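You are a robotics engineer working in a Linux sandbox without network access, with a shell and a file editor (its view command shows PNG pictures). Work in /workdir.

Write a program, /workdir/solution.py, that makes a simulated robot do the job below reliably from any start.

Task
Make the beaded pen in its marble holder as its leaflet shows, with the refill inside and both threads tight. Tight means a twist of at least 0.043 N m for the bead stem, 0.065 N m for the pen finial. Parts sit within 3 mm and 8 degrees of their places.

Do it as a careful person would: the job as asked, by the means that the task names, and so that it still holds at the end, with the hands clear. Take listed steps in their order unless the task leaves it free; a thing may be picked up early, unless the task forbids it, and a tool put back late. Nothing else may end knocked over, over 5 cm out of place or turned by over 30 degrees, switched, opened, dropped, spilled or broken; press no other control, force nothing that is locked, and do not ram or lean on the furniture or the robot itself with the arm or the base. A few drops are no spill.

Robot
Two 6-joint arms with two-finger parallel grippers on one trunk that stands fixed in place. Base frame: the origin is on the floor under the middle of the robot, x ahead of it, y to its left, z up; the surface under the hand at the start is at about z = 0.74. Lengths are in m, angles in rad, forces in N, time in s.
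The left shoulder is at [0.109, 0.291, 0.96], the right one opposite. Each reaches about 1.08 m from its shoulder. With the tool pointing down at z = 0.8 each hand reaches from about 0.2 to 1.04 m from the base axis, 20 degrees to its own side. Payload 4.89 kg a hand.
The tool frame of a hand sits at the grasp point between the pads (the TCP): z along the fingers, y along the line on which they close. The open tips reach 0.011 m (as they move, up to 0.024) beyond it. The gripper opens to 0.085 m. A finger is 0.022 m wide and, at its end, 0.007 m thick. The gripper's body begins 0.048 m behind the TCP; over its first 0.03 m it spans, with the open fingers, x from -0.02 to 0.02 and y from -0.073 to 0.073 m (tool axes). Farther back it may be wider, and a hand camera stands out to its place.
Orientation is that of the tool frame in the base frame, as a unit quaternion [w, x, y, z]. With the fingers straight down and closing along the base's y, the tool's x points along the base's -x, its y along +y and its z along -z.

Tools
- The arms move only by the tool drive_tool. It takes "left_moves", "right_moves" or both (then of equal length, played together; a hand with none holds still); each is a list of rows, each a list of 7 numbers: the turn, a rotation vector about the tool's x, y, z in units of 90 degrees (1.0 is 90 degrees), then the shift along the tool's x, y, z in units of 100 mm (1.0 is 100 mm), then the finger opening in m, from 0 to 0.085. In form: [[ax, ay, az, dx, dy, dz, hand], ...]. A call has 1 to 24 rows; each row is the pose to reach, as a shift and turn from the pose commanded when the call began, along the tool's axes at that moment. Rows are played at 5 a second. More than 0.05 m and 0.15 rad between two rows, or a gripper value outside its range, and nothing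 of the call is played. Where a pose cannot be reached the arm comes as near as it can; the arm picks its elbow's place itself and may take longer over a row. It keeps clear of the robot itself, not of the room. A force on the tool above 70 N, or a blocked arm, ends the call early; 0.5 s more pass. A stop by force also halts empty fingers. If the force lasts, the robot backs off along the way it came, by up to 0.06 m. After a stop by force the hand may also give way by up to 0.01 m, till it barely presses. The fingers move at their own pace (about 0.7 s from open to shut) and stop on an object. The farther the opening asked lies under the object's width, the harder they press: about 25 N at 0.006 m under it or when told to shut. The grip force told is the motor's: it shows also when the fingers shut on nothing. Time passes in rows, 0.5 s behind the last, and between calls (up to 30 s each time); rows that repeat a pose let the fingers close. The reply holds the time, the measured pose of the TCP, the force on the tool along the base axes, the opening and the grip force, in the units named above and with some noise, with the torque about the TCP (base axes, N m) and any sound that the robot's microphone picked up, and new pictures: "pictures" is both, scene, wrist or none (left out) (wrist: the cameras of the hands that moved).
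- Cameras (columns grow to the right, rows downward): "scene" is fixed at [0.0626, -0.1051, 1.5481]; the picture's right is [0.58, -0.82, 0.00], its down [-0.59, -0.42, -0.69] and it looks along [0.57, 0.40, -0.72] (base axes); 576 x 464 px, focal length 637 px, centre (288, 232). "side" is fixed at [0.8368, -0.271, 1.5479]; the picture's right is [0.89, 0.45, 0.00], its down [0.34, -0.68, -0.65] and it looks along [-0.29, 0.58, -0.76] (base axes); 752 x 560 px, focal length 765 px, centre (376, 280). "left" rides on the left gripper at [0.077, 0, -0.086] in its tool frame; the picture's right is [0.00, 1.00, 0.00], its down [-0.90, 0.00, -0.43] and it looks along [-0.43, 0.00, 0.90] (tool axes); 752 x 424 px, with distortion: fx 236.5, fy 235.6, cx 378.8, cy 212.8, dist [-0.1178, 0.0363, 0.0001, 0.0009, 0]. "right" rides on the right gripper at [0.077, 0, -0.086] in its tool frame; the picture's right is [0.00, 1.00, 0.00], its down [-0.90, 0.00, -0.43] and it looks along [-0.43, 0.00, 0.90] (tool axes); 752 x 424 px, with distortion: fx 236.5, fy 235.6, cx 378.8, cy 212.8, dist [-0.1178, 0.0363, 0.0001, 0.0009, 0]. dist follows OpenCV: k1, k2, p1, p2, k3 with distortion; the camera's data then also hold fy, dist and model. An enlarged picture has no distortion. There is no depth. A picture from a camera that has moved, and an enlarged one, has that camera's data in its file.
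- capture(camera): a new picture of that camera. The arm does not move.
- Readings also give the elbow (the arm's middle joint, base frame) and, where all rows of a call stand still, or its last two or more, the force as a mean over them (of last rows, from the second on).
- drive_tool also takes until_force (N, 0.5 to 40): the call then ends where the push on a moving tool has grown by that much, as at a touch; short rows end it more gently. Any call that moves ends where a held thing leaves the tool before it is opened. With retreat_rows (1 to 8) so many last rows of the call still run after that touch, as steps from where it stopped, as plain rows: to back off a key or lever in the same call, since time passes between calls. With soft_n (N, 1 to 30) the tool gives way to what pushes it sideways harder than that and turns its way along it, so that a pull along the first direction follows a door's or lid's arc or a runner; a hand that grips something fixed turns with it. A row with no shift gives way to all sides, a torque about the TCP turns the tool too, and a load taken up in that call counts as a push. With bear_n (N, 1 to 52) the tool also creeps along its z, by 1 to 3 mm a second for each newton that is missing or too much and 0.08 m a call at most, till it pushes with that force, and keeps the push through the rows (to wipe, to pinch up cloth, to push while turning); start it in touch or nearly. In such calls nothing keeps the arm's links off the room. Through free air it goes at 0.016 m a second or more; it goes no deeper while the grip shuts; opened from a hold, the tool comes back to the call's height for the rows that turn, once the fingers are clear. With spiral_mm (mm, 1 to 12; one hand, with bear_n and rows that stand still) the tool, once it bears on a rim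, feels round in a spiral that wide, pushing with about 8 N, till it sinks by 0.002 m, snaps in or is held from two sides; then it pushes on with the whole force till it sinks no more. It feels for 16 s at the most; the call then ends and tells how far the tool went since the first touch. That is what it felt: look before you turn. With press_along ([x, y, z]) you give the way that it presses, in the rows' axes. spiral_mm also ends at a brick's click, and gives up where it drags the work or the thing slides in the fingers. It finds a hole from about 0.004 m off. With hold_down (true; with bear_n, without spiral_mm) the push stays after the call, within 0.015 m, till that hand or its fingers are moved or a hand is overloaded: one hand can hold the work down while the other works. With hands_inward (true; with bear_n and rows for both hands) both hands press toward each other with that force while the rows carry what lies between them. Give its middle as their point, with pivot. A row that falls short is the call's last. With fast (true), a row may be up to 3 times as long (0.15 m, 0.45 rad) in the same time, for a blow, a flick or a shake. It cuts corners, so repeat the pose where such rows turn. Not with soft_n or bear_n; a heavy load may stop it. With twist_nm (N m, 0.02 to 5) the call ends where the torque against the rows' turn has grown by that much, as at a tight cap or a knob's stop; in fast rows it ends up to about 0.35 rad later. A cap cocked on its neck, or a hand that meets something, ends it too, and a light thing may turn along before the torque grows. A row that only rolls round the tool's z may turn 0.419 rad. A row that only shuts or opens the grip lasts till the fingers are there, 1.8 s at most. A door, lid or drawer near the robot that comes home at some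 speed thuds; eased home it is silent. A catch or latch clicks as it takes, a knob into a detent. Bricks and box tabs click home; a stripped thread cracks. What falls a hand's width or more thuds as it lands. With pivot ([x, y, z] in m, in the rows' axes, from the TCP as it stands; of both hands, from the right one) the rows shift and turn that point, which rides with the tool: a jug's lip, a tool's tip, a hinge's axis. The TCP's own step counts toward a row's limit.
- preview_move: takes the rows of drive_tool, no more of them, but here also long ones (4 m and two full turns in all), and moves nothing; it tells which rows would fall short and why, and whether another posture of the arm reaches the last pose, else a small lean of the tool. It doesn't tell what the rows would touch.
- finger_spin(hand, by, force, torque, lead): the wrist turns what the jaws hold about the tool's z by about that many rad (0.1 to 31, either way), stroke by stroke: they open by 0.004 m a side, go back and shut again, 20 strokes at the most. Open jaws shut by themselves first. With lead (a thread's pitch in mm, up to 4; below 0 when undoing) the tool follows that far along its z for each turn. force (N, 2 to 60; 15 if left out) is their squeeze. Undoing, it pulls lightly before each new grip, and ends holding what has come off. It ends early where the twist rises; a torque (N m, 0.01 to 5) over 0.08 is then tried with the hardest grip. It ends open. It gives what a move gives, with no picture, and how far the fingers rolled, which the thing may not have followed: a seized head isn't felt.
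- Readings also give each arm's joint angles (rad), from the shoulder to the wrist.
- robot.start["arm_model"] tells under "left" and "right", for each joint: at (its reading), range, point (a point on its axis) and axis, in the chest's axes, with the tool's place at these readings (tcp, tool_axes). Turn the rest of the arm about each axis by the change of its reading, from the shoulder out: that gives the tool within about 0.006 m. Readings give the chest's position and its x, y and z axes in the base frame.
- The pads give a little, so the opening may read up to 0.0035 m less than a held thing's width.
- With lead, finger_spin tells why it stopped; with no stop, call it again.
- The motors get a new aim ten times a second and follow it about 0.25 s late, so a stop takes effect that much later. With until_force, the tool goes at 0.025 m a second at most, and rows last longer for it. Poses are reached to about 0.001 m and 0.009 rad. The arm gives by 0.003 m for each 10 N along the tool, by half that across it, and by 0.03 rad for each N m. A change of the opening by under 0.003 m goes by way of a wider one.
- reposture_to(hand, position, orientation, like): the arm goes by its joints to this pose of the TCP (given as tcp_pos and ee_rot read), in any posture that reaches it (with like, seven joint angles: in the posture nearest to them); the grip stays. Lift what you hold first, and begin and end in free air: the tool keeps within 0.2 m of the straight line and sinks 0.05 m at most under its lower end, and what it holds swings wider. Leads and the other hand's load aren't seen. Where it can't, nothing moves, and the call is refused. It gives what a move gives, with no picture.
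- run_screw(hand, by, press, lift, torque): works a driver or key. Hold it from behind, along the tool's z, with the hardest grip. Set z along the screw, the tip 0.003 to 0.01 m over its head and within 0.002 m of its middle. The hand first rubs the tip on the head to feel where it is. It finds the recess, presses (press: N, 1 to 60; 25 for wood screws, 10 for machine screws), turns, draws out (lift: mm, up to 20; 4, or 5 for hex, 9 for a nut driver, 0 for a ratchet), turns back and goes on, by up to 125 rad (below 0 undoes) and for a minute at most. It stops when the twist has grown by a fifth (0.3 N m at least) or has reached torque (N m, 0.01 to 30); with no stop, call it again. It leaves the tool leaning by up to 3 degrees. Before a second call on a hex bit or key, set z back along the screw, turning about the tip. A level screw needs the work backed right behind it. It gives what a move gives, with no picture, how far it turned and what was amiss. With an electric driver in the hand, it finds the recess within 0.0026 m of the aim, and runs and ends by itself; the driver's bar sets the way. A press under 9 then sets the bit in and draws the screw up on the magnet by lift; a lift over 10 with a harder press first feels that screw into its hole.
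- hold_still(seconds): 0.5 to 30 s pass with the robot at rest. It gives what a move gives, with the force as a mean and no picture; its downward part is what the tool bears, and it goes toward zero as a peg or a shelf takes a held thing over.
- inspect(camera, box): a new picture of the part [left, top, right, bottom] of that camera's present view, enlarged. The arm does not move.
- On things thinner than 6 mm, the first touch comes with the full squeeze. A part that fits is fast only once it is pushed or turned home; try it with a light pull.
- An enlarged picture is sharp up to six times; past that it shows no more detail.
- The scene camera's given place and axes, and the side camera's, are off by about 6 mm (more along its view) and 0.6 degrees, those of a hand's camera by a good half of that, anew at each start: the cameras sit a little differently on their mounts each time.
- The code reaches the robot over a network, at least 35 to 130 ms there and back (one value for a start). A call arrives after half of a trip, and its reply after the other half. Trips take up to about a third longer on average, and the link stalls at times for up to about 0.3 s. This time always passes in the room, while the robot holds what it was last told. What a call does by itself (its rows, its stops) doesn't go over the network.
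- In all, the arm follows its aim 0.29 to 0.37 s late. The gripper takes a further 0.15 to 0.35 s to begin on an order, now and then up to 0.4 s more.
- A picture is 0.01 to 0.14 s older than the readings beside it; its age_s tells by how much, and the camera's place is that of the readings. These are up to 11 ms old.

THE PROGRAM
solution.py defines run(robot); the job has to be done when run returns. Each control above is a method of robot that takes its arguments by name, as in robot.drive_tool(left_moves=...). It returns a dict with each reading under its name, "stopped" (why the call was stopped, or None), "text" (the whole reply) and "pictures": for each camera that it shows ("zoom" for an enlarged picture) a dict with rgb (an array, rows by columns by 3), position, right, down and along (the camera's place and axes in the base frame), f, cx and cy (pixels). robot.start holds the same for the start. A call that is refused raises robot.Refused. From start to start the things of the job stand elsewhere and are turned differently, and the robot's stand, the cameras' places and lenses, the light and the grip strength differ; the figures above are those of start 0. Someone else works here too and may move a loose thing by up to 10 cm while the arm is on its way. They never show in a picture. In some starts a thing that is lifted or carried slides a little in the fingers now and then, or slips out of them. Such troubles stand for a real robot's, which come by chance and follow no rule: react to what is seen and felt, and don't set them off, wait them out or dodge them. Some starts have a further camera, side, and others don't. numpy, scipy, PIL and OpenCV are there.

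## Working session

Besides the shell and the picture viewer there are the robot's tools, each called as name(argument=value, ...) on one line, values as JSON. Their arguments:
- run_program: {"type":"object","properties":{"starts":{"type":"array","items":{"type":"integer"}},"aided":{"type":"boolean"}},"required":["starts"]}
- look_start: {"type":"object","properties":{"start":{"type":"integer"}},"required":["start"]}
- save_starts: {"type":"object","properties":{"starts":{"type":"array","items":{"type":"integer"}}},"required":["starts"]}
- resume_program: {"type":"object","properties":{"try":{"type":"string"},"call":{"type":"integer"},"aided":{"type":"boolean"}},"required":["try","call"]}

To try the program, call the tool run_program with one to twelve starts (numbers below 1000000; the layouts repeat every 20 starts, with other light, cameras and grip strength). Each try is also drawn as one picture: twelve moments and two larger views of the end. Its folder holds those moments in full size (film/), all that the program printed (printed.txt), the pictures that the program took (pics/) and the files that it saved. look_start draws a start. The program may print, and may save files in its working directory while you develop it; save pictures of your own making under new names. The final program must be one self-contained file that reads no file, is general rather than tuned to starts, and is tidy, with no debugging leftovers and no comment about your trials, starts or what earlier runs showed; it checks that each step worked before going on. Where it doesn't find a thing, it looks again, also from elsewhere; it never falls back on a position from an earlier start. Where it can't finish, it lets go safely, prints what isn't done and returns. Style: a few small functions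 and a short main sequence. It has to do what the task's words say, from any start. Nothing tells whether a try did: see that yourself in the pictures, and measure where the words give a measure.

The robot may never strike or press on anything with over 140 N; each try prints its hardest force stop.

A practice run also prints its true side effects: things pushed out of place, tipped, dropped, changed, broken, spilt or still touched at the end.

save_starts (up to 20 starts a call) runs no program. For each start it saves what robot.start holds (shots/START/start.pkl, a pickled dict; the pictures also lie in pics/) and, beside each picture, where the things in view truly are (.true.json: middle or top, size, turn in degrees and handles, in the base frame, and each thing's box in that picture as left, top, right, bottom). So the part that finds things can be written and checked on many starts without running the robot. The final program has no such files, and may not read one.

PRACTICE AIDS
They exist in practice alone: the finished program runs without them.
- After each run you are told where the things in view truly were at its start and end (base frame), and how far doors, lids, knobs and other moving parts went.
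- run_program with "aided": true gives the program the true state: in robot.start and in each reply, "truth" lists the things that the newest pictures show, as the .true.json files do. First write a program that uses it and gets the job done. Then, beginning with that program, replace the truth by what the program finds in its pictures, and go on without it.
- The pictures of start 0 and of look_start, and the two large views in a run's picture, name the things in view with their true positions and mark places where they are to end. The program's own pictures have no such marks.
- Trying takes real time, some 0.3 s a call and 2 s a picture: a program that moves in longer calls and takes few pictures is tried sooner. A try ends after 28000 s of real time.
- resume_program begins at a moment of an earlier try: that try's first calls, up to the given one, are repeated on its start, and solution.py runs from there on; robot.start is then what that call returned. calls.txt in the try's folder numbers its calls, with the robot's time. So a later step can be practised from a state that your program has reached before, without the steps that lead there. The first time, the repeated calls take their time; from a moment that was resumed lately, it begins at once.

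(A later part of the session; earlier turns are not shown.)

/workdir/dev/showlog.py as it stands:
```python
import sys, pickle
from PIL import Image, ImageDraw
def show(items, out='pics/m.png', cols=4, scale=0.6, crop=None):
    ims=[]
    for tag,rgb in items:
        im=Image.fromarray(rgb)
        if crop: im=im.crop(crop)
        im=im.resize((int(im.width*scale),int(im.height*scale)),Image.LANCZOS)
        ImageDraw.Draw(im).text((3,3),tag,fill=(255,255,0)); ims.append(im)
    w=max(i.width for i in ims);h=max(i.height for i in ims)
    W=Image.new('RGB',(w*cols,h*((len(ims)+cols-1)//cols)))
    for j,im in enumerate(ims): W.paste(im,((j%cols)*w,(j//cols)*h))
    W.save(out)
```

```bash
cd /workdir; cat src/c_survey.py src/d_hand.py
```

```text
# ---------------------------------------------------------------- the table from above

Sighting = namedtuple('Sighting', 'place tint merit')
Grip = namedtuple('Grip', 'yaw tilt offset', defaults=[0.0, 0.0])


def tint(colour, table_colour):
    red, green, blue = np.log((np.asarray(colour, float) + 15) / (table_colour + 15.0))
    return np.array([red - green, blue - green, (red + green + blue) / 3])


def tint_gap(part, seen):
    return np.linalg.norm((seen - part.tint) * [1, 1, 0.6])


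class Map:
    """A picture laid flat on the table, with how deep each cell lies within something that isn't bare table."""

    def __init__(self, view, middle, cell, count):
        self.view = view
        steps = np.arange(-count, count + 1) * cell
        self.cells = np.stack(np.broadcast_arrays(middle[0] + steps[:, None], middle[1] + steps, 0.0), -1)
        self.image = view.colours(self.cells + (TABLE + 0.007) * Z)
        seen = view.shows(view.project(self.cells + TABLE * Z))
        plain = seen & (np.sqrt(sum(g * g for g in slopes(self.image, 1.0)).sum(-1)) < 0.022)
        patches, _ = ndimage.label(ndimage.binary_opening(plain, np.ones((5, 5))))
        light = self.image.min(-1) > 0.75 * np.percentile(self.image[seen].min(-1), 80)
        self.bare = patches == np.bincount(patches[light & (patches > 0)], minlength=1).argmax()
        self.table_colour = np.median(self.image[self.bare], 0)
        self.depth = cell * np.where(seen, ndimage.distance_transform_edt(seen & ~self.bare), 10)

    def things(self, depth, place, nearest, farthest):
        """The cells that lie at least so deep within something, between these distances from the place."""
        cells = self.cells[::2, ::2, :2][self.depth[::2, ::2] > depth]
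        away = np.linalg.norm(cells - place[:2], axis=-1)
        return cells[(nearest < away) & (away < farthest)]


class Survey(Map):
    """The whole table at 1 mm a cell, from one picture from high up."""

    def __init__(self, view):
        super().__init__(view, view.pos, 0.001, 450)
        self.sightings = self.small_things()

    def place(self, cell, z):
        return self.cells[tuple(cell)] + z * Z

    def share_bare(self, cell, size):
        around = np.round(circle(np.r_[cell, 0], size)[:, :2]).astype(int).clip(0, len(self.bare) - 1)
        return self.bare[tuple(around.T)].mean()

    @staticmethod
    def discs(image, sizes, count):
        """The cells that look most like the middle of a disc of one of these radii (mm), with their scores."""
        gx, gy = slopes(image, 1.0)
        maps = np.zeros((len(sizes),) + image.shape[:2], np.float32)
        for angle in np.linspace(0, np.pi, 12, endpoint=False):
            nx, ny = float(np.cos(angle)), float(np.sin(angle))
            contrast = crossing(gx, gy, nx, ny)
            contrast /= contrast + 0.02
            for total, size in zip(maps, sizes):
                for way in (size, -size):
                    total += cv2.warpAffine(contrast, np.float32([[1, 0, way * nx], [0, 1, way * ny]]), image.shape[1::-1])
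        score = maps.max(0) / 24
        tops = np.argwhere((score == ndimage.maximum_filter(score, 15)) & (score > 0.25))
        return sorted(((score[tuple(cell)], cell) for cell in tops), key=lambda top: -top[0])[:count]

    def holder(self):
        image = self.view.colours(self.cells + (TABLE + 0.014) * Z)
        for _, cell in self.discs(image, (39, 40.5), 8):
            inside = image[cell[0] - 25:cell[0] + 26, cell[1] - 25:cell[1] + 26].reshape(-1, 3)
            if self.share_bare(cell, 55) > 0.4 and np.abs(tint(np.median(inside, 0), self.table_colour)).max() < 0.4:
                return self.place(cell, TABLE)

    def block(self):
        """The middle of the wooden block's top and the direction of its row of parts, away from the robot."""
        shades = np.log((self.view.colours(self.cells + BLOCK_TOP * Z) + 15.0) / (self.table_colour + 15.0))
        red, green, blue = cv2.GaussianBlur(shades, (0, 0), 1.0).transpose(2, 0, 1)
        brown = (red - green > 0.15) & (green - blue > 0.05) & (green < -0.25)
        patches, _ = ndimage.label(ndimage.binary_opening(ndimage.binary_closing(brown, np.ones((5, 5))), np.ones((7, 7))))
        for number in np.nonzero(np.bincount(patches.ravel())[1:] > 4000)[0] + 1:
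            middle, sides, angle = cv2.minAreaRect(np.argwhere(patches == number).astype(np.float32))
            if 45 < min(sides) < 85 and 125 < max(sides) < 175:
                angle = np.radians(angle) + (np.pi / 2 if sides[1] > sides[0] else 0)
                row = np.array([np.cos(angle), np.sin(angle), 0])
                return self.place(np.round(middle).astype(int), BLOCK_TOP), row * np.sign(row[0] + 1e-9)

    def small_things(self):
        """Everything of a bead's size that lies on bare table."""
        found = []
        for score, cell in self.discs(self.image, (6, 7, 8, 9, 10), 200):
            share = self.share_bare(cell, 23)
            if score > 0.5 and share > 0.3:
                place = self.place(cell, TABLE)
                body = self.view.colours(circle(place + 0.008 * Z, 0.0045)[None])[0]
                around = self.view.colours(circle(place, 0.019)[None])[0]
                found.append(Sighting(place, tint(np.median(body, 0), np.median(around, 0)), score + 0.6 * share))
        return found

    def likely(self, part, attempt):
        """The sightings that may be this part, the likeliest first; the later the attempt, the more."""
        def doubt(sighting):
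            return 2 * tint_gap(part, sighting.tint) - sighting.merit

        count, limit = ((1, -0.35), (2, -0.35), (4, 0.3))[min(attempt, 2)]
        return [sighting for sighting in sorted(self.sightings, key=doubt)[:count] if doubt(sighting) < limit]

    def strike_off(self, sighting):
        self.sightings = [other for other in self.sightings if other is not sighting]

    def free_place(self, near, back):
        """A bare place near the given one, with bare table behind it in the direction back."""
        things, steps = self.things(0.003, near, 0, 0.5), np.linspace(-0.05, 0.05, 7)

        def merit(place):
            strip = place + np.array([[0], [0.05], [0.1]]) * back
            return min(cdist(strip[:, :2], things).min(), 0.06) - 0.1 * np.linalg.norm(place - near)

        return max((near + [dx, dy, 0] for dx in steps for dy in steps), key=merit)


# ---------------------------------------------------------------- a hand

def within_reach(pos, yaw=0.0, tilt=0.0):
    """The point itself, or the nearest at its height that the left hand reaches when turned so."""
    wrist = pos[:2] - 0.3 * downward(yaw, tilt)[:2, 2] - LEFT_SHOULDER
    reach = 0.103 + np.sqrt(0.81 ** 2 - (pos[2] - 0.718) ** 2)
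    return at_height(pos[:2] - wrist * max(0, 1 - reach / np.linalg.norm(wrist)), pos[2])


class Hand:
    """One arm. It keeps track of the pose that it was last told, since rows count from there."""

    def __init__(self, robot, side):
        self.robot, self.side = robot, side
        self.read(robot.start)
        self.aim_here()
        self.opening, self.held, self.taken_at = 0.085, None, None
        picture = robot.start['pictures'][side]
        lever = np.array([picture['right'], picture['down'], picture['along']]) @ (picture['position'] - self.pos)
        self.mount = np.r_[lever, 0, 0, 0]
        self.wide_view = View(picture, self.pos, self.rot, self.mount)

    def read(self, reply):
        w, x, y, z = reply[self.side + '_ee_rot']
        self.pos, self.rot = np.array(reply[self.side + '_tcp_pos']), Rotation.from_quat([x, y, z, w]).as_matrix()
        self.width, self.reply = reply[self.side + '_gripper_width'], reply

    def aim_here(self):
        self.aim = self.pos, self.rot
        self.yaw = np.arctan2(-self.rot[0, 1], self.rot[1, 1])
        self.tilt = np.arctan2(self.rot[2, 0], -self.rot[2, 2])

    def drive(self, poses, **limits):
        """Plays poses as rows; tells whether the hand got to the last."""
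        (pos, rot), (goal_pos, goal_rot), width = self.aim, poses[-1], self.width
        rows = [[*Rotation.from_matrix(rot.T @ r).as_rotvec() / (np.pi / 2), *rot.T @ (p - pos) * 10, self.opening]
                for p, r in poses]
        self.read(self.robot.drive_tool(**{self.side + '_moves': np.round(rows, 6).tolist()}, **limits))
        slack = 0.004 + 0.02 * np.linalg.norm(goal_pos - pos)
        arrived = not self.reply['stopped'] and np.linalg.norm(self.pos - goal_pos) < slack
        if arrived:
            twisted = Rotation.from_matrix(goal_rot.T @ self.rot).as_rotvec()
            self.aim = goal_pos + 0.4 * (self.pos - goal_pos), goal_rot @ turn(0.4 * twisted)
        else:
            self.aim_here()
        if self.held and self.width < max(0.0012, width - 0.004):
            self.held = None
            raise Slipped('it slipped out of the fingers')
        return arrived

    def move(self, pos=None, yaw=None, tilt=None, opening=None, step=0.045, **limits):
        """Goes in a straight line; tells whether it got there."""
        self.opening = self.opening if opening is None else opening
        start = np.r_[self.aim[0], self.yaw, self.tilt]
        goal = np.r_[start[:3] if pos is None else pos, self.yaw if yaw is None else yaw,
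                     self.tilt if tilt is None else tilt]
        count = int(max(np.linalg.norm(goal[:3] - start[:3]) / step, np.linalg.norm(goal[3:] - start[3:]) / 0.13)) + 1
        way = np.linspace(start, goal, count + 1)[1:]
        for leg in np.array_split(way, (count + 21) // 22):
            self.yaw, self.tilt = leg[-1, 3:]
            if not self.drive([(row[:3], downward(*row[3:])) for row in leg], **limits):
                return False
        return True

    def go(self, pos=None, yaw=None, tilt=None, opening=None, step=0.045):
        """A move through free air."""
        if not self.move(pos, yaw, tilt, opening, step):
            raise Failed(f'the {self.side} hand was stopped on its way')

    def rise(self):
        if self.pos[2] < TRAVEL - 0.008:
            self.go(within_reach(at_height(self.aim[0], TRAVEL), self.yaw, self.tilt), step=0.035)

    def travel(self, pos, yaw, tilt=0.0, opening=None):
        """Goes to pos over the top of everything on the table."""
        self.rise()
        self.go(within_reach(at_height(pos, max(pos[2], TRAVEL)), yaw, tilt), yaw, tilt, opening)
        if pos[2] < TRAVEL:
            self.go(within_reach(pos, yaw, tilt))

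    def set_down(self, pos, yaw, tilt):
        """Lowers what it holds till the TCP is at pos or something touches, lets go and rises."""
        self.travel(pos + 0.045 * Z, yaw, tilt)
        if self.move(pos + 0.006 * Z, step=0.005, until_force=3):
            self.move(pos + 0.0005 * Z, step=0.001, until_force=2)
        self.release()
        self.rise()

    def roll(self, yaw, sink=0.0):
        """Rolls about the tool's own axis to that yaw and sinks meanwhile."""
        (pos, rot), angle = self.aim, self.yaw - yaw
        shares = np.linspace(0, 1, int(abs(angle) / 0.41) + 2)[1:]
        self.yaw = yaw
        self.drive([(pos + share * sink * rot[:, 2], rot @ turn(share * angle * Z)) for share in shares])

    def grip(self, opening):
        self.opening = opening
        self.drive([self.aim])

    def release(self):
        self.held = None
        self.grip(OPEN)

    def to_world(self, pose):
        return Pose(self.pos + self.rot @ pose.foot, self.rot @ pose.axis)

    def to_tool(self, pose):
        return Pose(self.rot.T @ (pose.foot - self.pos), self.rot.T @ pose.axis)

    def picture(self, box):
        reply = self.robot.inspect(camera=self.side, box=[int(round(edge)) for edge in box])
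        return View(reply['pictures']['zoom'], self.pos, self.rot, self.mount)

    def look(self, *points, margin=0.015):
        """An enlarged picture that shows these points with a margin round them."""
        wide = self.wide_view
        around = np.array([p + margin * way for p in points for way in (X, -X, Y, -Y)])
        pixels = wide.project((around - self.pos) @ self.rot @ wide.hand_rot.T + wide.hand_pos)
        size = np.array(wide.rgb.shape[1::-1])
        half = size / 2 * np.clip((np.ptp(pixels, axis=0) / size).max(), 1 / 6, 1)
        middle = np.clip((pixels.min(0) + pixels.max(0)) / 2, half, size - half)
        return self.picture([*middle - half, *middle + half])
```

```bash
cd /workdir; cat src/e_job.py
```

```text
# ---------------------------------------------------------------- getting ready

class Bench:
    """The two hands, and what is known of the table and of the pen so far."""

    def __init__(self, robot):
        self.robot, self.left, self.right = robot, Hand(robot, 'left'), Hand(robot, 'right')
        self.survey = self.holder = None
        self.stack, self.misses = [], []


def look_over_table(bench, attempt):
    """Maps the table from high up, from another place at each attempt."""
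    middle = np.array([0.70, 0.27, 0]) if bench.holder is None else bench.holder
    dx, dy = [(0.03, 0.02), (0.08, 0.14), (-0.05, -0.08), (-0.08, 0.14), (0.08, -0.08)][attempt % 5]
    bench.left.travel(at_height(middle + [dx, dy, 0], TABLE + 0.37), 0.0, 0.22)
    bench.survey = Survey(bench.left.picture([141, 0, 611, 240]))


def find_holder(bench):
    for attempt in range(5):
        look_over_table(bench, attempt)
        place = bench.survey.holder()
        if place is not None:
            bench.left.travel(at_height(place, TRAVEL), 0.0)
            view = bench.left.look(at_height(place, HOLDER_TOP), margin=0.022)
            pose, score = locate([view], HOLDER, Pose(place, Z), 0.012)
            if score > 0.48:
                bench.holder = pose.foot
                return
    raise Failed('the holder is not found')


def fit_mount(views, mount, holder):
    """The camera's mount and the holder's place on which all views of the bore agree."""
    spread = np.array([0.003, 0.003, 0.007, 0.006, 0.006, 0.006])

    def assume(x):
        for view in views:
            view.remount(mount + x[:6] * spread)
        return holder + np.r_[x[6:], 0] * 1e-3

    def misses(x, pixels):
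        bore = at_height(assume(x), HOLDER_TOP)
        return np.concatenate([x[:6]] + [(view.project(bore) - pixel) / view.scale(bore) / 2e-4
                                         for view, pixel in zip(views, pixels)])

    x = np.zeros(8)
    for _ in range(2):
        poses, scores = zip(*(locate([view], HOLDER, Pose(assume(x), Z), 0.008) for view in views))
        fit = least_squares(misses, x, args=[[view.project(top_of(HOLDER, pose)) for view, pose in zip(views, poses)]])
        x = fit.x
    if min(scores) < 0.4 or np.abs(fit.fun[6:]).max() > 5:
        raise Failed('the views of the holder do not agree')
    return mount + x[:6] * spread, assume(x)


def get_ready(bench, part):
    """Finds the holder, and with it how the left camera truly sits on its mount."""
    hand, views = bench.left, []
    park_right_hand(bench)
    find_holder(bench)
    for side, z, yaw in ((0, TRAVEL, 0), (0.14, TRAVEL, 0), (-0.12, TRAVEL, 0), (0, TRAVEL, 1.6),
                         (0, BARREL_TOP, 1.6), (0, BARREL_TOP, 0), (0, BARREL_TOP, -1.6)):
        hand.go(within_reach(at_height(bench.holder + side * Y, z)), yaw, opening=OPEN)
        views.append(hand.look(bench.holder + height(part) * Z, margin=0.018))
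    hand.mount, bench.holder = fit_mount(views, hand.mount, bench.holder)
    look_over_table(bench, 0)


# ---------------------------------------------------------------- fetching parts

FINGER = 0.024
TIPPING_YAW, TIPPING_TILT = -2.4, 1.1


def sight(hand, part, pose, reach, floor=0.0):
    """Looks for a part near that pose; gives the view, the pose found and its score."""
    view = hand.look(at_height(pose.foot, max(floor, TABLE)), top_of(part, pose), margin=0.012 + reach)
    return view, *locate([view], part, pose, reach, floor)


def take(hand, part, pose, grip, look_z, grip_z, floor=0.0):
    """Comes down to look_z, finds the part anew, grips it with the fingertips at grip_z and lifts it clear."""
    def place(z):
        tips = at_height(middle_of(part, pose), z + 0.011 * abs(grip.tilt)) - grip.offset * downward(grip.yaw)[:, 0]
        return tips - FINGER * downward(grip.yaw, grip.tilt)[:, 2]

    if not hand.move(place(look_z), until_force=4):
        return False
    _, pose, score = sight(hand, part, pose, 0.005, floor)
    if score < 0.5 or not hand.move(place(grip_z), step=0.008, until_force=4):
        return False
    hand.grip(0.0)
    if hand.width < 0.0015:
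        hand.release()
        return False
    held = hand.to_tool(pose)
    hand.held = Pose(held.foot * [1, 0, 1], unit(held.axis * [1, 0, 1]))
    hand.taken_at = hand.aim[0], grip.yaw, grip.tilt
    hand.go(hand.aim[0] + 0.035 * Z, step=0.012)
    return True


def fetch_from_block(bench, part):
    hand = bench.left
    slot, foot, grip_z = {'stem': (-1, 0.027, 0.096), 'refill': (0, 0.010, 0.049), 'barrel': (1, 0.004, 0.062)}[part.name]
    for attempt in range(6):
        if attempt:
            look_over_table(bench, attempt - 1)
        block = bench.survey.block()
        if block:
            middle, row = block
            place = at_height(middle + 0.045 * slot * row, TABLE + foot)
            grip = Grip(np.arctan2(row[1], row[0]) - np.copysign(0.4, row[1]))
            hand.travel(at_height(place, TABLE + 0.168), grip.yaw, opening=OPEN)
            _, pose, score = sight(hand, part, Pose(place, Z), 0.014, BLOCK_TOP)
            if score > 0.5 and take(hand, part, pose, grip, TABLE + grip_z, TABLE + grip_z, BLOCK_TOP):
                return
    raise Failed('it is not found in the block')


def colour_of(view, part, pose):
    """The colour of a small part's upper side."""
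    if pose.axis[2] > 0.5:
        points = circle(top_of(part, pose) - 0.1 * height(part) * pose.axis, 0.68 * radius(part), pose.axis)
    else:
        points = circle(middle_of(part, pose) + 0.9 * radius(part) * Z, 0.003)
    return np.median(view.colours(points[None])[0], 0)


def sight_on_table(hand, part, place):
    """A view of that place, and the pose of the small part there, standing or lying; None if it isn't there."""
    view, pose, score = sight(hand, part, Pose(place, Z), 0.014)
    if score < 0.8:
        middle = at_height(pose.foot, TABLE + radius(part))
        lying, lying_score = max((locate([view], part, Pose(middle - height(part) / 2 * axis, axis), 0.007)
                                  for axis in circle(0, 1, count=24)), key=lambda found: found[1])
        if lying_score > score + 0.07:
            pose, score = lying, lying_score
    table_colour = np.median(view.colours(circle(at_height(pose.foot, TABLE), 0.02)[None])[0], 0)
    seen = tint(colour_of(view, part, pose), table_colour)
    nearest = min(SMALL_PARTS, key=lambda other: tint_gap(other, seen))
    return view, pose if score > 0.5 and nearest is part and tint_gap(part, seen) < 0.45 else None


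def plain(pose, grip):
    return pose.axis[2] > 0.5 and not grip.tilt and not grip.offset


def tippable(part, pose, grip):
    """Whether a lying part in this grip comes upright when the hand tips back."""
    top_ahead = pose.axis @ downward(grip.yaw)[:, 0]
    return grip.offset < 0 and (top_ahead if part is FINIAL else abs(top_ahead)) > 0.9


def room(place, grip, things, box):
    """How far the things stay from a box of the hand (its x, z and half sides); below 0, they reach into it."""
    middle = place + downward(grip.yaw, grip.tilt) @ [box[0] - grip.offset, 0, box[1]]
    outside = np.abs((things - middle[:2]) @ downward(grip.yaw)[:2, :2]) - box[2:]
    return np.linalg.norm(outside.clip(0), axis=1).min(initial=0.02) - 5e-6 * (outside < 0).all(1).sum()


def best_grip(bench, part, pose, view=None):
    """The grip with most room, unlike those that have missed; one that saves work later is preferred."""
    place, heading, pen = middle_of(part, pose), np.arctan2(pose.axis[1], pose.axis[0]), bench.holder[None, :2]
    low = circle(bench.holder, 0.04, count=240)[:, :2]
    if view:
        seen = Map(view, place, 0.00025, 160).things(0.002, place, radius(part) + 0.007, 0.04)
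        low = np.r_[low, seen[cdist(seen, pen)[:, 0] > 0.052]]

    def merit(grip):
        fingers = 1e3 * room(place, grip, low, (0, 0, 0.011, 0.023))
        body = 1e3 * min(room(place, grip, pen, box) for box in ((0, -0.08, 0.02, 0.073), (0.03, -0.12, 0.07, 0.028)))
        handy = plain(pose, grip) or tippable(part, pose, grip)
        missed = sum(abs(grip.yaw - miss.yaw) < 0.5 and grip.offset == miss.offset for miss in bench.misses)
        return (min(fingers, 3) + 0.1 * min(fingers, 12) + 0.1 * body - 100 * (body < 14)
                + 2.5 * handy - 4 * missed - 0.15 * abs(grip.yaw) + 4 * grip.tilt)

    yaws = np.linspace(-2.4, 2.4, 33) if pose.axis[2] > 0.5 else heading + np.pi / 2 * np.arange(-3, 4)
    return max((Grip(yaw, tilt, offset) for yaw in yaws if abs(yaw) < 2.45
                for tilt in (0.0, -0.12) for offset in (0.0, -0.007, 0.007)), key=merit)


def set_aside(bench, upright):
    """Sets the held part down on a free place, as it is or tipped so that it falls upright."""
    pos, _, tilt = bench.left.taken_at
    near = np.array([max(bench.holder[0] - 0.08, 0.52), bench.holder[1] - 0.14, TABLE])
    place = bench.survey.free_place(near, -downward(TIPPING_YAW)[:, 0])
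    if upright:
        bench.left.set_down(place + 0.0215 * Z, TIPPING_YAW, TIPPING_TILT)
    else:
        bench.left.set_down(at_height(place, pos[2]), TIPPING_YAW + np.pi / 2, tilt)


def take_from_table(bench, part, place):
    """Takes a small part; tells whether it is in the hand now, upright and in a plain grip."""
    hand = bench.left
    hand.travel(at_height(place, TRAVEL), best_grip(bench, part, Pose(place, Z)).yaw, opening=OPEN)
    view, pose = sight_on_table(hand, part, place)
    if pose is None:
        return False
    grip = best_grip(bench, part, pose, view)
    if grip != Grip(hand.yaw):
        hand.travel(at_height(pose.foot - FINGER * downward(grip.yaw, grip.tilt)[:, 2], TRAVEL), grip.yaw, grip.tilt)
    if not take(hand, part, pose, grip, TABLE + 0.026, TABLE + 0.002):
        bench.misses.append(grip)
    elif not plain(pose, grip):
        set_aside(bench, tippable(part, pose, grip))
    return bool(hand.held)


def fetch_from_table(bench, part):
    bench.misses = []
    for attempt in range(8):
        if attempt:
            look_over_table(bench, attempt - 1)
        for sighting in bench.survey.likely(part, attempt):
            if take_from_table(bench, part, sighting.place):
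                return bench.survey.strike_off(sighting)
    raise Failed('it is not found on the table')


# ---------------------------------------------------------------- putting parts on

def raised(part, by):
    return Part(part.name, [[(r, h + by) for r, h in body] for body in part.bodies], [(r, h + by) for r, h in part.rings])


def stack_top(bench):
    return COLLAR_TOP + sum(height(part) for part in bench.stack)


def pen_model(bench):
    """The bare rod and what it rises from, over a foot on the table."""
    top = stack_top(bench) - TABLE
    below = bench.stack[-1] if bench.stack else Part('collar', STEM.bodies[:1], STEM.rings)
    below = raised(below, top - height(below))
    rod = [(0.0014, top), (0.0014, ROD_TOP - TABLE - 0.002), (0.0004, ROD_TOP - TABLE)]
    return Part('pen', below.bodies + [rod], below.rings)


STANDING_BARREL = raised(BARREL, BARREL_TOP - TABLE - height(BARREL))


def sight_target(bench, target, yaws, gap):
    """Hovers with the held part over the target, and finds the target's top and axis from each of the yaws."""
    hand = bench.left
    for attempt in range(3):
        if attempt and not at_pen(bench.right):
            find_holder(bench)
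        top, views = bench.holder + height(target) * Z, []
        hand.travel(top + (gap + hand.held.foot[2]) * Z, yaws[0])
        for yaw in yaws:
            if yaw != hand.yaw:
                hand.roll(yaw)
            lowest = at_height(top, stack_top(bench) - 0.012 if target.name == 'pen' else top[2] - 0.01)
            views.append(hand.look(lowest, top, margin=0.016))
        if target is HOLDER:
            pose, score = locate(views, target, Pose(bench.holder, Z), 0.006)
        else:
            pose, score = locate(views, target, Pose(bench.holder, Z), 0.008 if target.name == 'pen' else 0.004,
                                 HOLDER_TOP, PEN_HINGE, lean=0.01)
        if score > 0.35:
            top = top_of(target, pose)
            return Pose(top, Z if target is HOLDER else unit(top - at_height(bench.holder, PEN_HINGE)))
    raise Failed(f'the {target.name} is not found')


def sight_held(hand, part):
    """Finds how the part sits in the fingers. If it seems nearer to the camera, it has slid down them."""
    held, ahead = hand.to_world(hand.held), hand.rot[:, 0]
    view = hand.look(held.foot, top_of(part, held), margin=0.013)
    pose, _ = locate([view], part, held, 0.004, lean=0.005)
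    shift = (middle_of(part, pose) - middle_of(part, held)) @ ahead
    if shift > 0.001:
        ray = middle_of(part, pose) - view.pos
        pose, _ = refine([view], part, Pose(pose.foot - ray * shift / (ray @ ahead), pose.axis), lean=0.005)
    if shift > -0.0012:
        hand.held = hand.to_tool(pose)


def lower_into(hand, mouth, depth, force):
    """Lowers the held part's foot along the mouth's axis, by that depth at most; gives how deep it went."""
    hanging = downward(hand.yaw, hand.tilt) @ hand.held.foot
    for _ in range(3):
        hand.go(mouth.foot + 0.003 * mouth.axis - hanging, step=0.015)
        if np.linalg.norm(np.cross(hand.to_world(hand.held).foot - mouth.foot, mouth.axis)) < 0.0007:
            break
    hand.move(mouth.foot - depth * mouth.axis - hanging, step=0.004, until_force=force)
    return (mouth.foot - hand.to_world(hand.held).foot) @ mouth.axis


def bring(bench, part, target, yaws, gap, depth, enough, force):
    """Sets the held part into or onto the target, trying anew while it stops short of enough depth."""
    for _ in range(4):
        mouth = sight_target(bench, target, yaws, gap)
        sight_held(bench.left, part)
        reached = lower_into(bench.left, mouth, depth, force)
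        if reached > enough:
            return mouth
        bench.left.go(bench.left.aim[0] + (max(reached, 0) + gap) * Z, step=0.01)
    raise Failed(f'it does not fit the {target.name}')


def bring_and_let_go(bench, *way):
    """A part that slips on the way may still fall into place, so that is left to the look that follows."""
    with suppress(Slipped):
        bring(bench, *way)
    bench.left.release()
    bench.left.rise()


def views_of_pen(bench, part, back=0.0):
    """Views of a part of the standing pen from two sides in turn, each with the pose found and its score."""
    hand, top = bench.left, bench.holder + height(part) * Z
    lowest = at_height(top, max(HOLDER_TOP, TABLE + min(h for _, h in part.bodies[0])))
    for yaw in (hand.yaw, hand.yaw - np.copysign(1.2, hand.yaw)):
        hand.travel(at_height(top, TRAVEL) - back * downward(yaw)[:, 0], yaw)
        view = hand.look(top, lowest, margin=0.016)
        yield view, *locate([view], part, Pose(bench.holder, Z), 0.007, HOLDER_TOP, PEN_HINGE, lean=0.01)


def stand_barrel(bench, part):
    fetch_from_block(bench, part)
    bring_and_let_go(bench, part, HOLDER, [bench.left.yaw], 0.02, 0.039, 0.022, 8)
    if not any(score > 0.65 for _, _, score in views_of_pen(bench, STANDING_BARREL)):
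        raise Failed('it is not seen in the holder')


def shows_refill(bench, view, barrel):
    """Whether the refill's blue end is seen down the barrel's mouth."""
    inside = np.stack([circle(top_of(STANDING_BARREL, barrel) - 0.01 * Z, size) for size in (0.001, 0.002, 0.003, 0.004)])
    blues = [tint(colour, bench.survey.table_colour) @ [-1, 1, 0] for colour in view.colours(inside).reshape(-1, 3)]
    return np.percentile(blues, 90) > 0.3


def drop_in_refill(bench, part):
    hand = bench.left
    fetch_from_block(bench, part)
    bring_and_let_go(bench, part, STANDING_BARREL, [hand.yaw], 0.02, hand.held.foot[2] - 0.026, 0.025, 3)
    if not any(shows_refill(bench, view, pose) for view, pose, _ in views_of_pen(bench, STANDING_BARREL, 0.045)):
        raise Failed('it is not seen in the barrel')


def shows_bead(bench, part, view, pose):
    """Whether the top of the stack has this bead's colour, and not that of the bead before."""
    seated = Pose(pose.foot + (stack_top(bench) - TABLE) * pose.axis, pose.axis)
    seen = tint(colour_of(view, part, seated), np.median(view.rgb.reshape(-1, 3), 0))
    return tint_gap(part, seen) < min([0.45] + [tint_gap(before, seen) for before in bench.stack[-1:]])


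def thread_bead(bench, part):
    hand, seat = bench.left, stack_top(bench)
    fetch_from_table(bench, part)
    first, depth = np.clip(hand.yaw, -1.3, 1.3), min(ROD_TOP - seat - 0.001, hand.held.foot[2] + 0.042)
    bring_and_let_go(bench, part, pen_model(bench), [first, first - np.copysign(1.4, first)], 0.019, depth, 0.007, 3)
    if not any(score > 0.45 and shows_bead(bench, part, view, pose)
               for view, pose, score in views_of_pen(bench, raised(part, seat - TABLE))):
        raise Failed('it is not seen on the stem')
    bench.stack.append(part)


# ---------------------------------------------------------------- the threads

PARK, PARK_YAW, LEVEL = np.array([0.56, -0.22, 1.0]), 0.35 - np.pi, np.pi / 2 - 0.2


def park_right_hand(bench):
    """Turns the right hand level, out of the left one's way."""
    hand = bench.right
    x, y, z, w = Rotation.from_matrix(downward(PARK_YAW, LEVEL)).as_quat().tolist()
    hand.read(bench.robot.reposture_to(hand='right', position=PARK.tolist(), orientation=[w, x, y, z],
                                       like=[0.05, 0.1, 0, 2.2, 0.5, -1.4, 0]))
    hand.aim_here()


def at_pen(right_hand):
    return right_hand.pos[2] < ROD_TOP


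def heading_to_pen(bench):
    """The direction from the right shoulder to the pen."""
    return np.arctan2(bench.holder[1] + LEFT_SHOULDER[1], bench.holder[0] - LEFT_SHOULDER[0])


def hold_barrel(bench):
    hand, yaw = bench.right, heading_to_pen(bench) - np.pi
    ahead = downward(yaw, LEVEL)[:, 2]
    grip = at_height(bench.holder, TABLE + 0.063) - 0.01 * ahead
    hand.go(grip - 0.1 * ahead + 0.04 * Z, yaw, opening=0.04)
    hand.go(grip - 0.045 * ahead)
    if not hand.move(grip, step=0.01, until_force=4):
        raise Failed('the right hand does not get round the barrel')
    hand.go(grip)
    hand.grip(0.0)
    if not 0.008 < hand.width < 0.014:
        raise Failed('the right hand does not hold the barrel')


def free_barrel(bench):
    hand = bench.right
    hand.grip(0.04)
    hand.go(hand.aim[0] - 0.07 * hand.rot[:, 2], step=0.02)
    hand.go(PARK, PARK_YAW)


def start_thread(bench, part, target, yaws, gap, enough):
    """Has the right hand hold the barrel, and sets the held part on its thread."""
    sight_target(bench, target, yaws[:1], gap)
    hold_barrel(bench)
    return bring(bench, part, target, yaws, gap, 0.006, enough, 3)


def run_down(hand, turns, pitch, squeeze, slid=0.0):
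    """Spins the held part down its thread, stroke by stroke, and ends with the fingers open."""
    width, hand.held = hand.width, None
    for stroke in range(int(np.ceil(turns * 2 * np.pi / 5))):
        if stroke:
            hand.roll(2.5, sink=slid * (stroke == 1))
        hand.grip(max(0.0, width - squeeze))
        hand.roll(-2.5, sink=pitch * 5 / (2 * np.pi))
        hand.grip(width + 0.008)


def twist(bench):
    """The torque on the pen's threads, as both wrists felt it at the left hand's last call."""
    reply = bench.left.reply
    left, right = (reply[hand.side + '_ft_torque'][2] - np.cross(bench.holder - hand.pos, reply[hand.side + '_force'])[2]
                   for hand in (bench.left, bench.right))
    return (left - right) / 2


def tighten(bench, point, step, needed):
    """Grips and turns about the upright through point, step by step, till the twist is surely over the needed one."""
    hand = bench.left
    first_yaw, opening, lever = hand.yaw, hand.opening, hand.aim[1].T @ (point - hand.aim[0])

    def swing(yaw):
        hand.move(point - downward(yaw, hand.tilt) @ lever, yaw)

    for _ in range(8):
        hand.grip(0.0)
        if hand.width < 0.008:
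            raise Slipped('it is not on its thread')
        felt = [0.0] * 12
        for _ in range(36):
            swing(hand.yaw - step * (felt[-1] < needed + 0.04))
            felt.append(twist(bench))
            if len(felt) > 14 and any(np.mean(felt[-n:]) > needed + 0.052 / np.sqrt(n) for n in (3, 6, 12)):
                return
        hand.grip(opening)
        for yaw in np.linspace(hand.yaw, first_yaw, 4)[1:]:
            swing(yaw)
    raise Failed('it does not get tight')


def screw_in_stem(bench, part):
    hand = bench.left
    fetch_from_block(bench, part)
    mouth = start_thread(bench, part, STANDING_BARREL, [heading_to_pen(bench) + 1.5], 0.025, 0.002)
    run_down(hand, 3.9, 0.0008, 0.006)
    collar, yaw = at_height(mouth.foot, COLLAR_TOP - 0.0055), heading_to_pen(bench) - 1.2
    grip = collar - 0.017 * downward(yaw, -0.5)[:, 2]
    hand.travel(grip + 0.03 * Z, yaw, -0.5, opening=0.024)
    hand.move(grip, step=0.008, until_force=3)
    hand.go(grip)
    tighten(bench, collar, 0.05, 0.043)
    hand.grip(0.024)
    hand.rise()
    free_barrel(bench)


def screw_on_finial(bench, part):
    """Screws the finial on, and leaves the pen upright in its holder."""
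    hand = bench.left
    fetch_from_table(bench, part)
    mouth = start_thread(bench, part, pen_model(bench), [1.0, 2.4], 0.019, 0.0007)
    run_down(hand, 7.1, 0.00065, 0.003, slid=np.clip(hand.held.foot[2] - FINGER - 0.002, 0, 0.005))
    hand.roll(0.0)
    tighten(bench, at_height(mouth.foot, ROD_TOP), 0.035, 0.065)
    hand.grip(OPEN)
    hand.grip(0.012)
    free_barrel(bench)
    upright = at_height(bench.holder, hand.aim[0][2])
    upright = upright + 0.0015 * unit(upright - hand.pos)
    for _ in range(2):
        hand.go(upright)
    hand.release()
    hand.go(at_height(upright, TRAVEL + 0.01), step=0.03)


# ---------------------------------------------------------------- the job

def let_go(bench):
    """Puts back what the left hand still holds, and takes both hands clear."""
    hand, troubles = bench.left, (Failed, bench.robot.Refused)
    with suppress(*troubles):
        if hand.held:
            hand.set_down(*hand.taken_at)
    with suppress(*troubles):
        hand.release()
        hand.rise()
    with suppress(*troubles):
        if at_pen(bench.right):
            free_barrel(bench)


def do(bench, step, part):
    """Tries a step a few times, looking anew after each mishap; tells whether it is done."""
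    for attempt in range(4):
        try:
            if attempt:
                find_holder(bench)
            step(bench, part)
            return True
        except (Failed, bench.robot.Refused) as error:
            print(f'Trouble with the {part.name}: {error}.')
            let_go(bench)
    return False


def run(robot):
    bench = Bench(robot)
    steps = [(get_ready, HOLDER), (stand_barrel, BARREL), (drop_in_refill, REFILL), (screw_in_stem, STEM),
             *((thread_bead, part) for part in BEADS), (screw_on_finial, FINIAL)]
    while steps and do(bench, *steps[0]):
        steps.pop(0)
    if steps:
        print('Not done, these parts are not in place:', ', '.join(part.name for _, part in steps if part is not HOLDER))
    else:
        print('The pen is made.')
```

```bash
cd /workdir; cat src/z_dev.py; cat dev/logs.py; cat dev/events.py; cat dev/x3.py; ls dev; ls runs/020_start6 | head; nproc
```

```text
# ================================================================ development logging
import pickle as _pickle, sys as _sys, traceback as _tb, time as _time
np.set_printoptions(precision=1, suppress=True, linewidth=200)
_LOG, _FITS, _T, _OUT, _LY = [], [], [0.0], [], []
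_print = print
def print(*a):
    _p('PRINT', *a)
    if not globals().get('_QUIET'): _print(*a)
def _p(*a):
    _OUT.append('%6.1f ' % _T[0] + ' '.join(str(x) for x in a))
class _Spy:
    def __init__(self, robot):
        self._r, self.Refused, self.n = robot, robot.Refused, 0
        self.start = dict(robot.start)
        if 'left' not in self.start.get('pictures', {}) or 'right' not in self.start.get('pictures', {}):
            self.start['pictures'] = {s: robot.capture(camera=s)['pictures'][s] for s in ('left', 'right')}
    def __getattr__(self, name):
        f = getattr(self._r, name)
        def call(**kw):
            r = f(**kw); self.n += 1; self.last = r
            _T[0] = r.get('time', _T[0])
            if r['stopped'] and 'as was asked' not in r['stopped']: _p('STOP', r['stopped'], '|', r['text'][-300:].replace('\n', ' ; '))
            extra = [l for l in r['text'].split('\n') if 'sound' in l.lower() or 'heard' in l.lower()]
            if name not in ('inspect', 'capture'):
                side = 'right' if 'right_moves' in kw or kw.get('hand') == 'right' else 'left'
                _p('   #%d' % self.n, name[:5], side[0], len(kw.get(side + '_moves', [])), np.array(r[side + '_tcp_pos']) * 1000, 'F', r[side + '_force'], 'Tz', r['left_ft_torque'][2], r['right_ft_torque'][2], 'w', r[side + '_gripper_width'], 'g', r[side + '_grasp_force'], (r['stopped'] or '')[:60], *extra)
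            return r
        return call
_picture = Hand.picture
def _pic(self, box):
    v = _picture(self, box); r = self.robot.last; p = dict(r['pictures']['zoom'])
    p['rgb'] = cv2.imencode('.png', p['rgb'])[1]
    v.n = len(_LOG); v.truth = r.get('truth', [])
    _LOG.append(dict(pic=p, pos=self.pos, rot=self.rot, mount=self.mount.copy(), truth=v.truth, call=self.robot.n, by=_sys._getframe(2).f_code.co_name, width=self.width))
    return v
Hand.picture = _pic
_locate = locate
def locate(views, part, pose, reach, *a, **k):
    out, score = _locate(views, part, pose, reach, *a, **k)
    _FITS.append(dict(views=[v.n for v in views], part=tuple(part), guess=tuple(pose), reach=reach, a=a, k=k, out=tuple(out), score=score, by=_sys._getframe(1).f_code.co_name))
    if _sys._getframe(1).f_code.co_name == '<genexpr>' and part.name != 'holder':
        _LY.append((score, out)); _FITS.pop()
        if len(_LY) == 24:
            s, o = max(_LY, key=lambda x: x[0]); _LY.clear()
            _p('LYING score %.2f' % s, 'middle', middle_of(part, o) * 1000, 'heading %.2f' % np.arctan2(o.axis[1], o.axis[0]))
        return out, score
    key = 'stem' if part.name == 'pen' else part.name.split()[0]
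    T = sorted((t for t in views[-1].truth if key in t['name']), key=lambda t: np.linalg.norm(t['centre'][:2] - out.foot[:2]))
    _p('FIT', len(_FITS) - 1, 'pic', [v.n for v in views], part.name, 'score %.2f' % score, 'moved', (out.foot - pose.foot) * 1000, 'foot', out.foot * 1000, 'top', (out.foot + height(part) * out.axis) * 1000, 'lean %.1f' % np.degrees(np.arccos(min(1, abs(out.axis[2])))),
       *(['truth', T[0]['centre'], T[0].get('tilt'), T[0].get('foot_top_z')] if T else []))
    return out, score
def _trace(name):
    f = globals()[name]
    def g(*a, **k):
        r = f(*a, **k)
        _p('<' + name, *[x.name for x in a if isinstance(x, Part)], '->', np.round(r, 4).tolist() if isinstance(r, (float, np.ndarray)) else r if isinstance(r, (bool, np.bool_)) else np.round(r, 3).tolist() if isinstance(r, Grip) else '')
        return r
    globals()[name] = g
for _n in ('take', 'lower_into', 'twist', 'tighten', 'look_over_table', 'do', 'best_grip', 'set_aside', 'let_go', *globals().get('_MORE', ())):
    if _n in globals(): _trace(_n)
_Bench = Bench
def Bench(robot):
    global _B
    _B = _Bench(robot)
    return _B
_run = run
def run(robot):
    t0 = _time.time()
    try:
        globals().get('_main', _run)(_Spy(robot))
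    except Exception:
        _p(_tb.format_exc()); _print(_tb.format_exc()[-1200:])
    finally:
        _p('mount', _B.left.mount * 1000, 'holder', _B.holder)
        open('trace.txt', 'w').write('\n'.join(_OUT) + '\n')
        _pickle.dump(dict(pics=_LOG, fits=_FITS), open('log.pkl', 'wb'))
        _print('sim %.0f s, real %.0f s, %d pictures' % (_T[0], _time.time() - t0, len(_LOG)))
import sys,pickle,time; sys.path.insert(0,'/workdir/dev')
exec(''.join(open('/workdir/src/'+f).read() for f in sorted(__import__('os').listdir('/workdir/src')) if f.endswith('.py') and f[0]<'z'))
from showlog import show
np.set_printoptions(precision=2,suppress=True,linewidth=190)
class Log:
    def __init__(self,run):
        import glob
        self.dir=glob.glob(f'/workdir/runs/{run}*')[0]
        d=pickle.load(open(self.dir+'/log.pkl','rb')); self.pics,self.fits=d['pics'],d['fits']
    def view(self,n):
        l=self.pics[n]; p=dict(l['pic']); p['rgb']=cv2.imdecode(p['rgb'],1); v=View(p,l['pos'],l['rot'],l['mount']); v.truth=l['truth']; return v
    def refit(self,k,**kw):
        f=self.fits[k]; return locate([self.view(n) for n in f['views']],Part(*f['part']),Pose(*f['guess']),f['reach'],*f['a'],**{**f['k'],**kw})
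    def drawn(self,k,pose=None,i=-1):
        f=self.fits[k]; v=self.view(f['views'][i])
        return ('%d %s %.2f'%(k,f['part'][0],f['score']),draw(v,Part(*f['part']),pose or Pose(*f['out']),f['a'][0] if f['a'] else 0))
def draw(v,part,pose,floor=0,img=None):
    img=v.rgb.copy() if img is None else img
    for p in v.project(outline(v,part,pose,floor)[0]): cv2.circle(img,tuple(np.round(p).astype(int).tolist()),1,(0,255,0),-1)
    return img
def logs(*names):
    import glob,os
    for d in sorted(sum((glob.glob(f'/workdir/runs/{a}*') for a in names),[])):
        L=Log.__new__(Log); x=pickle.load(open(d+'/log.pkl','rb')); L.pics,L.fits,L.dir,L.name=x['pics'],x['fits'],d,os.path.basename(d)
        yield L
import sys,glob,re
for d in sorted(sum((glob.glob(f'/workdir/runs/{a}*') for a in sys.argv[1:]),[])):
    out=[];tw=[];g=0;n=0
    for l in open(d+'/trace.txt'):
        t=l.split()[0] if l.split() else ''
        m=re.search(r' g (\S+)',l)
        if m and ' l ' in l: g=max(g,float(m[1]))
        if 'STOP' in l: out.append(t+' '+l.split('STOP')[1][:70].strip())
        elif '-> False' in l or 'Traceback' in l or 'SLIP' in l: out.append(' '.join(l.split()))
        elif '<look_over' in l:
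            n+=1
            if n>2: out.append(t+' survey')
        elif '<twist' in l: tw.append(float(l.split()[-1]))
        elif '<tighten' in l: out.append('tw(%d) %s'%(len(tw),' '.join('%.2f'%x for x in tw[-3:]))); tw=[]
        elif '<lower_into' in l: out.append('%.0f'%(1000*float(l.split()[-1])))
        elif re.search('sound|heard',l,re.I): out.append(t+' SOUND '+l.split(' g ')[-1][5:90].strip())
    print(d.split('/')[-1],'grip',g,' | '.join(out))


# deliberate drops
_QUIET = True
_DROP = []
_fetch_from_table = fetch_from_table
def fetch_from_table(bench, part):
    _fetch_from_table(bench, part)
    if _DROP:
        _DROP.pop(); hand = bench.left; mode = _RNG.random()
        if mode < 0.45:
            near = np.array([max(bench.holder[0] - 0.08, 0.52), bench.holder[1] - 0.14, TABLE])
            place = bench.survey.free_place(near, -downward(-2.0)[:, 0])
            hand.travel(at_height(place, TABLE + 0.05), _RNG.uniform(-2.4, -1.2), _RNG.uniform(0.8, 1.0))
        elif mode < 0.65:
            a = _RNG.uniform(-2.2, 2.2)
            hand.travel(at_height(bench.holder + _RNG.uniform(0.02, 0.05) * downward(a)[:, 0], TRAVEL), a, _RNG.uniform(-0.4, 0))
        else:
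            a = _RNG.uniform(-1.5, 1.5)
            hand.travel(at_height(hand.aim[0], TRAVEL), a, -0.6)
        _p('DROP', part.name, hand.pos * 1000)
        hand.release()
        raise Slipped('dropped on purpose')
def _main(robot):
    global _RNG
    _RNG = np.random.default_rng(int(1e4 * sum(robot.start['left_tcp_pos'])))
    bench = Bench(robot); res = []
    for step, part in [(get_ready, HOLDER), (stand_barrel, BARREL), (screw_in_stem, STEM)]:
        if not do(bench, step, part): return _print('failed', part.name)
    for step, part in [*((thread_bead, p) for p in BEADS), (screw_on_finial, FINIAL)]:
        _DROP[:] = [1] * (2 if part is FINIAL else int(_RNG.random() < 0.8)); n = len(_DROP); t = _T[0]
        if n:
            try:
                fetch_from_table(bench, part)
            except Failed as e:
                let_go(bench); find_holder(bench)
        for attempt in range(2 + (part is FINIAL)):
            try:
                if attempt: find_holder(bench)
                step(bench, part); ok = True; break
            except Failed as e:
                print(part.name, e); let_go(bench); ok = False
                if 'not found on' in str(e): break
        res.append('%s%s %s %.0fs' % (part.name[:3], '*' * n, 'ok' if ok else 'FAIL', _T[0] - t))
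    _print(' | '.join(res))
base.py
drops.py
e1.py
e2.py
e3.py
e4.py
e5.py
e6.py
e7.py
e8.py
events.py
inhand.py
kin.py
layouts.py
logs.py
onpen.py
showlog.py
slides.py
src_v1
t1.py
t2.py
tcal.py
tclose.py
tfh.py
tgrip.py
tgrip2.py
thover.py
tleaf.py
tmap.py
tsight.py
tslide.py
tsurvey.py
vis.py
x1.py
x2.py
x3.py
calls.txt
film
film.png
log.pkl
pics
printed.txt
solution.py
trace.txt
2
```

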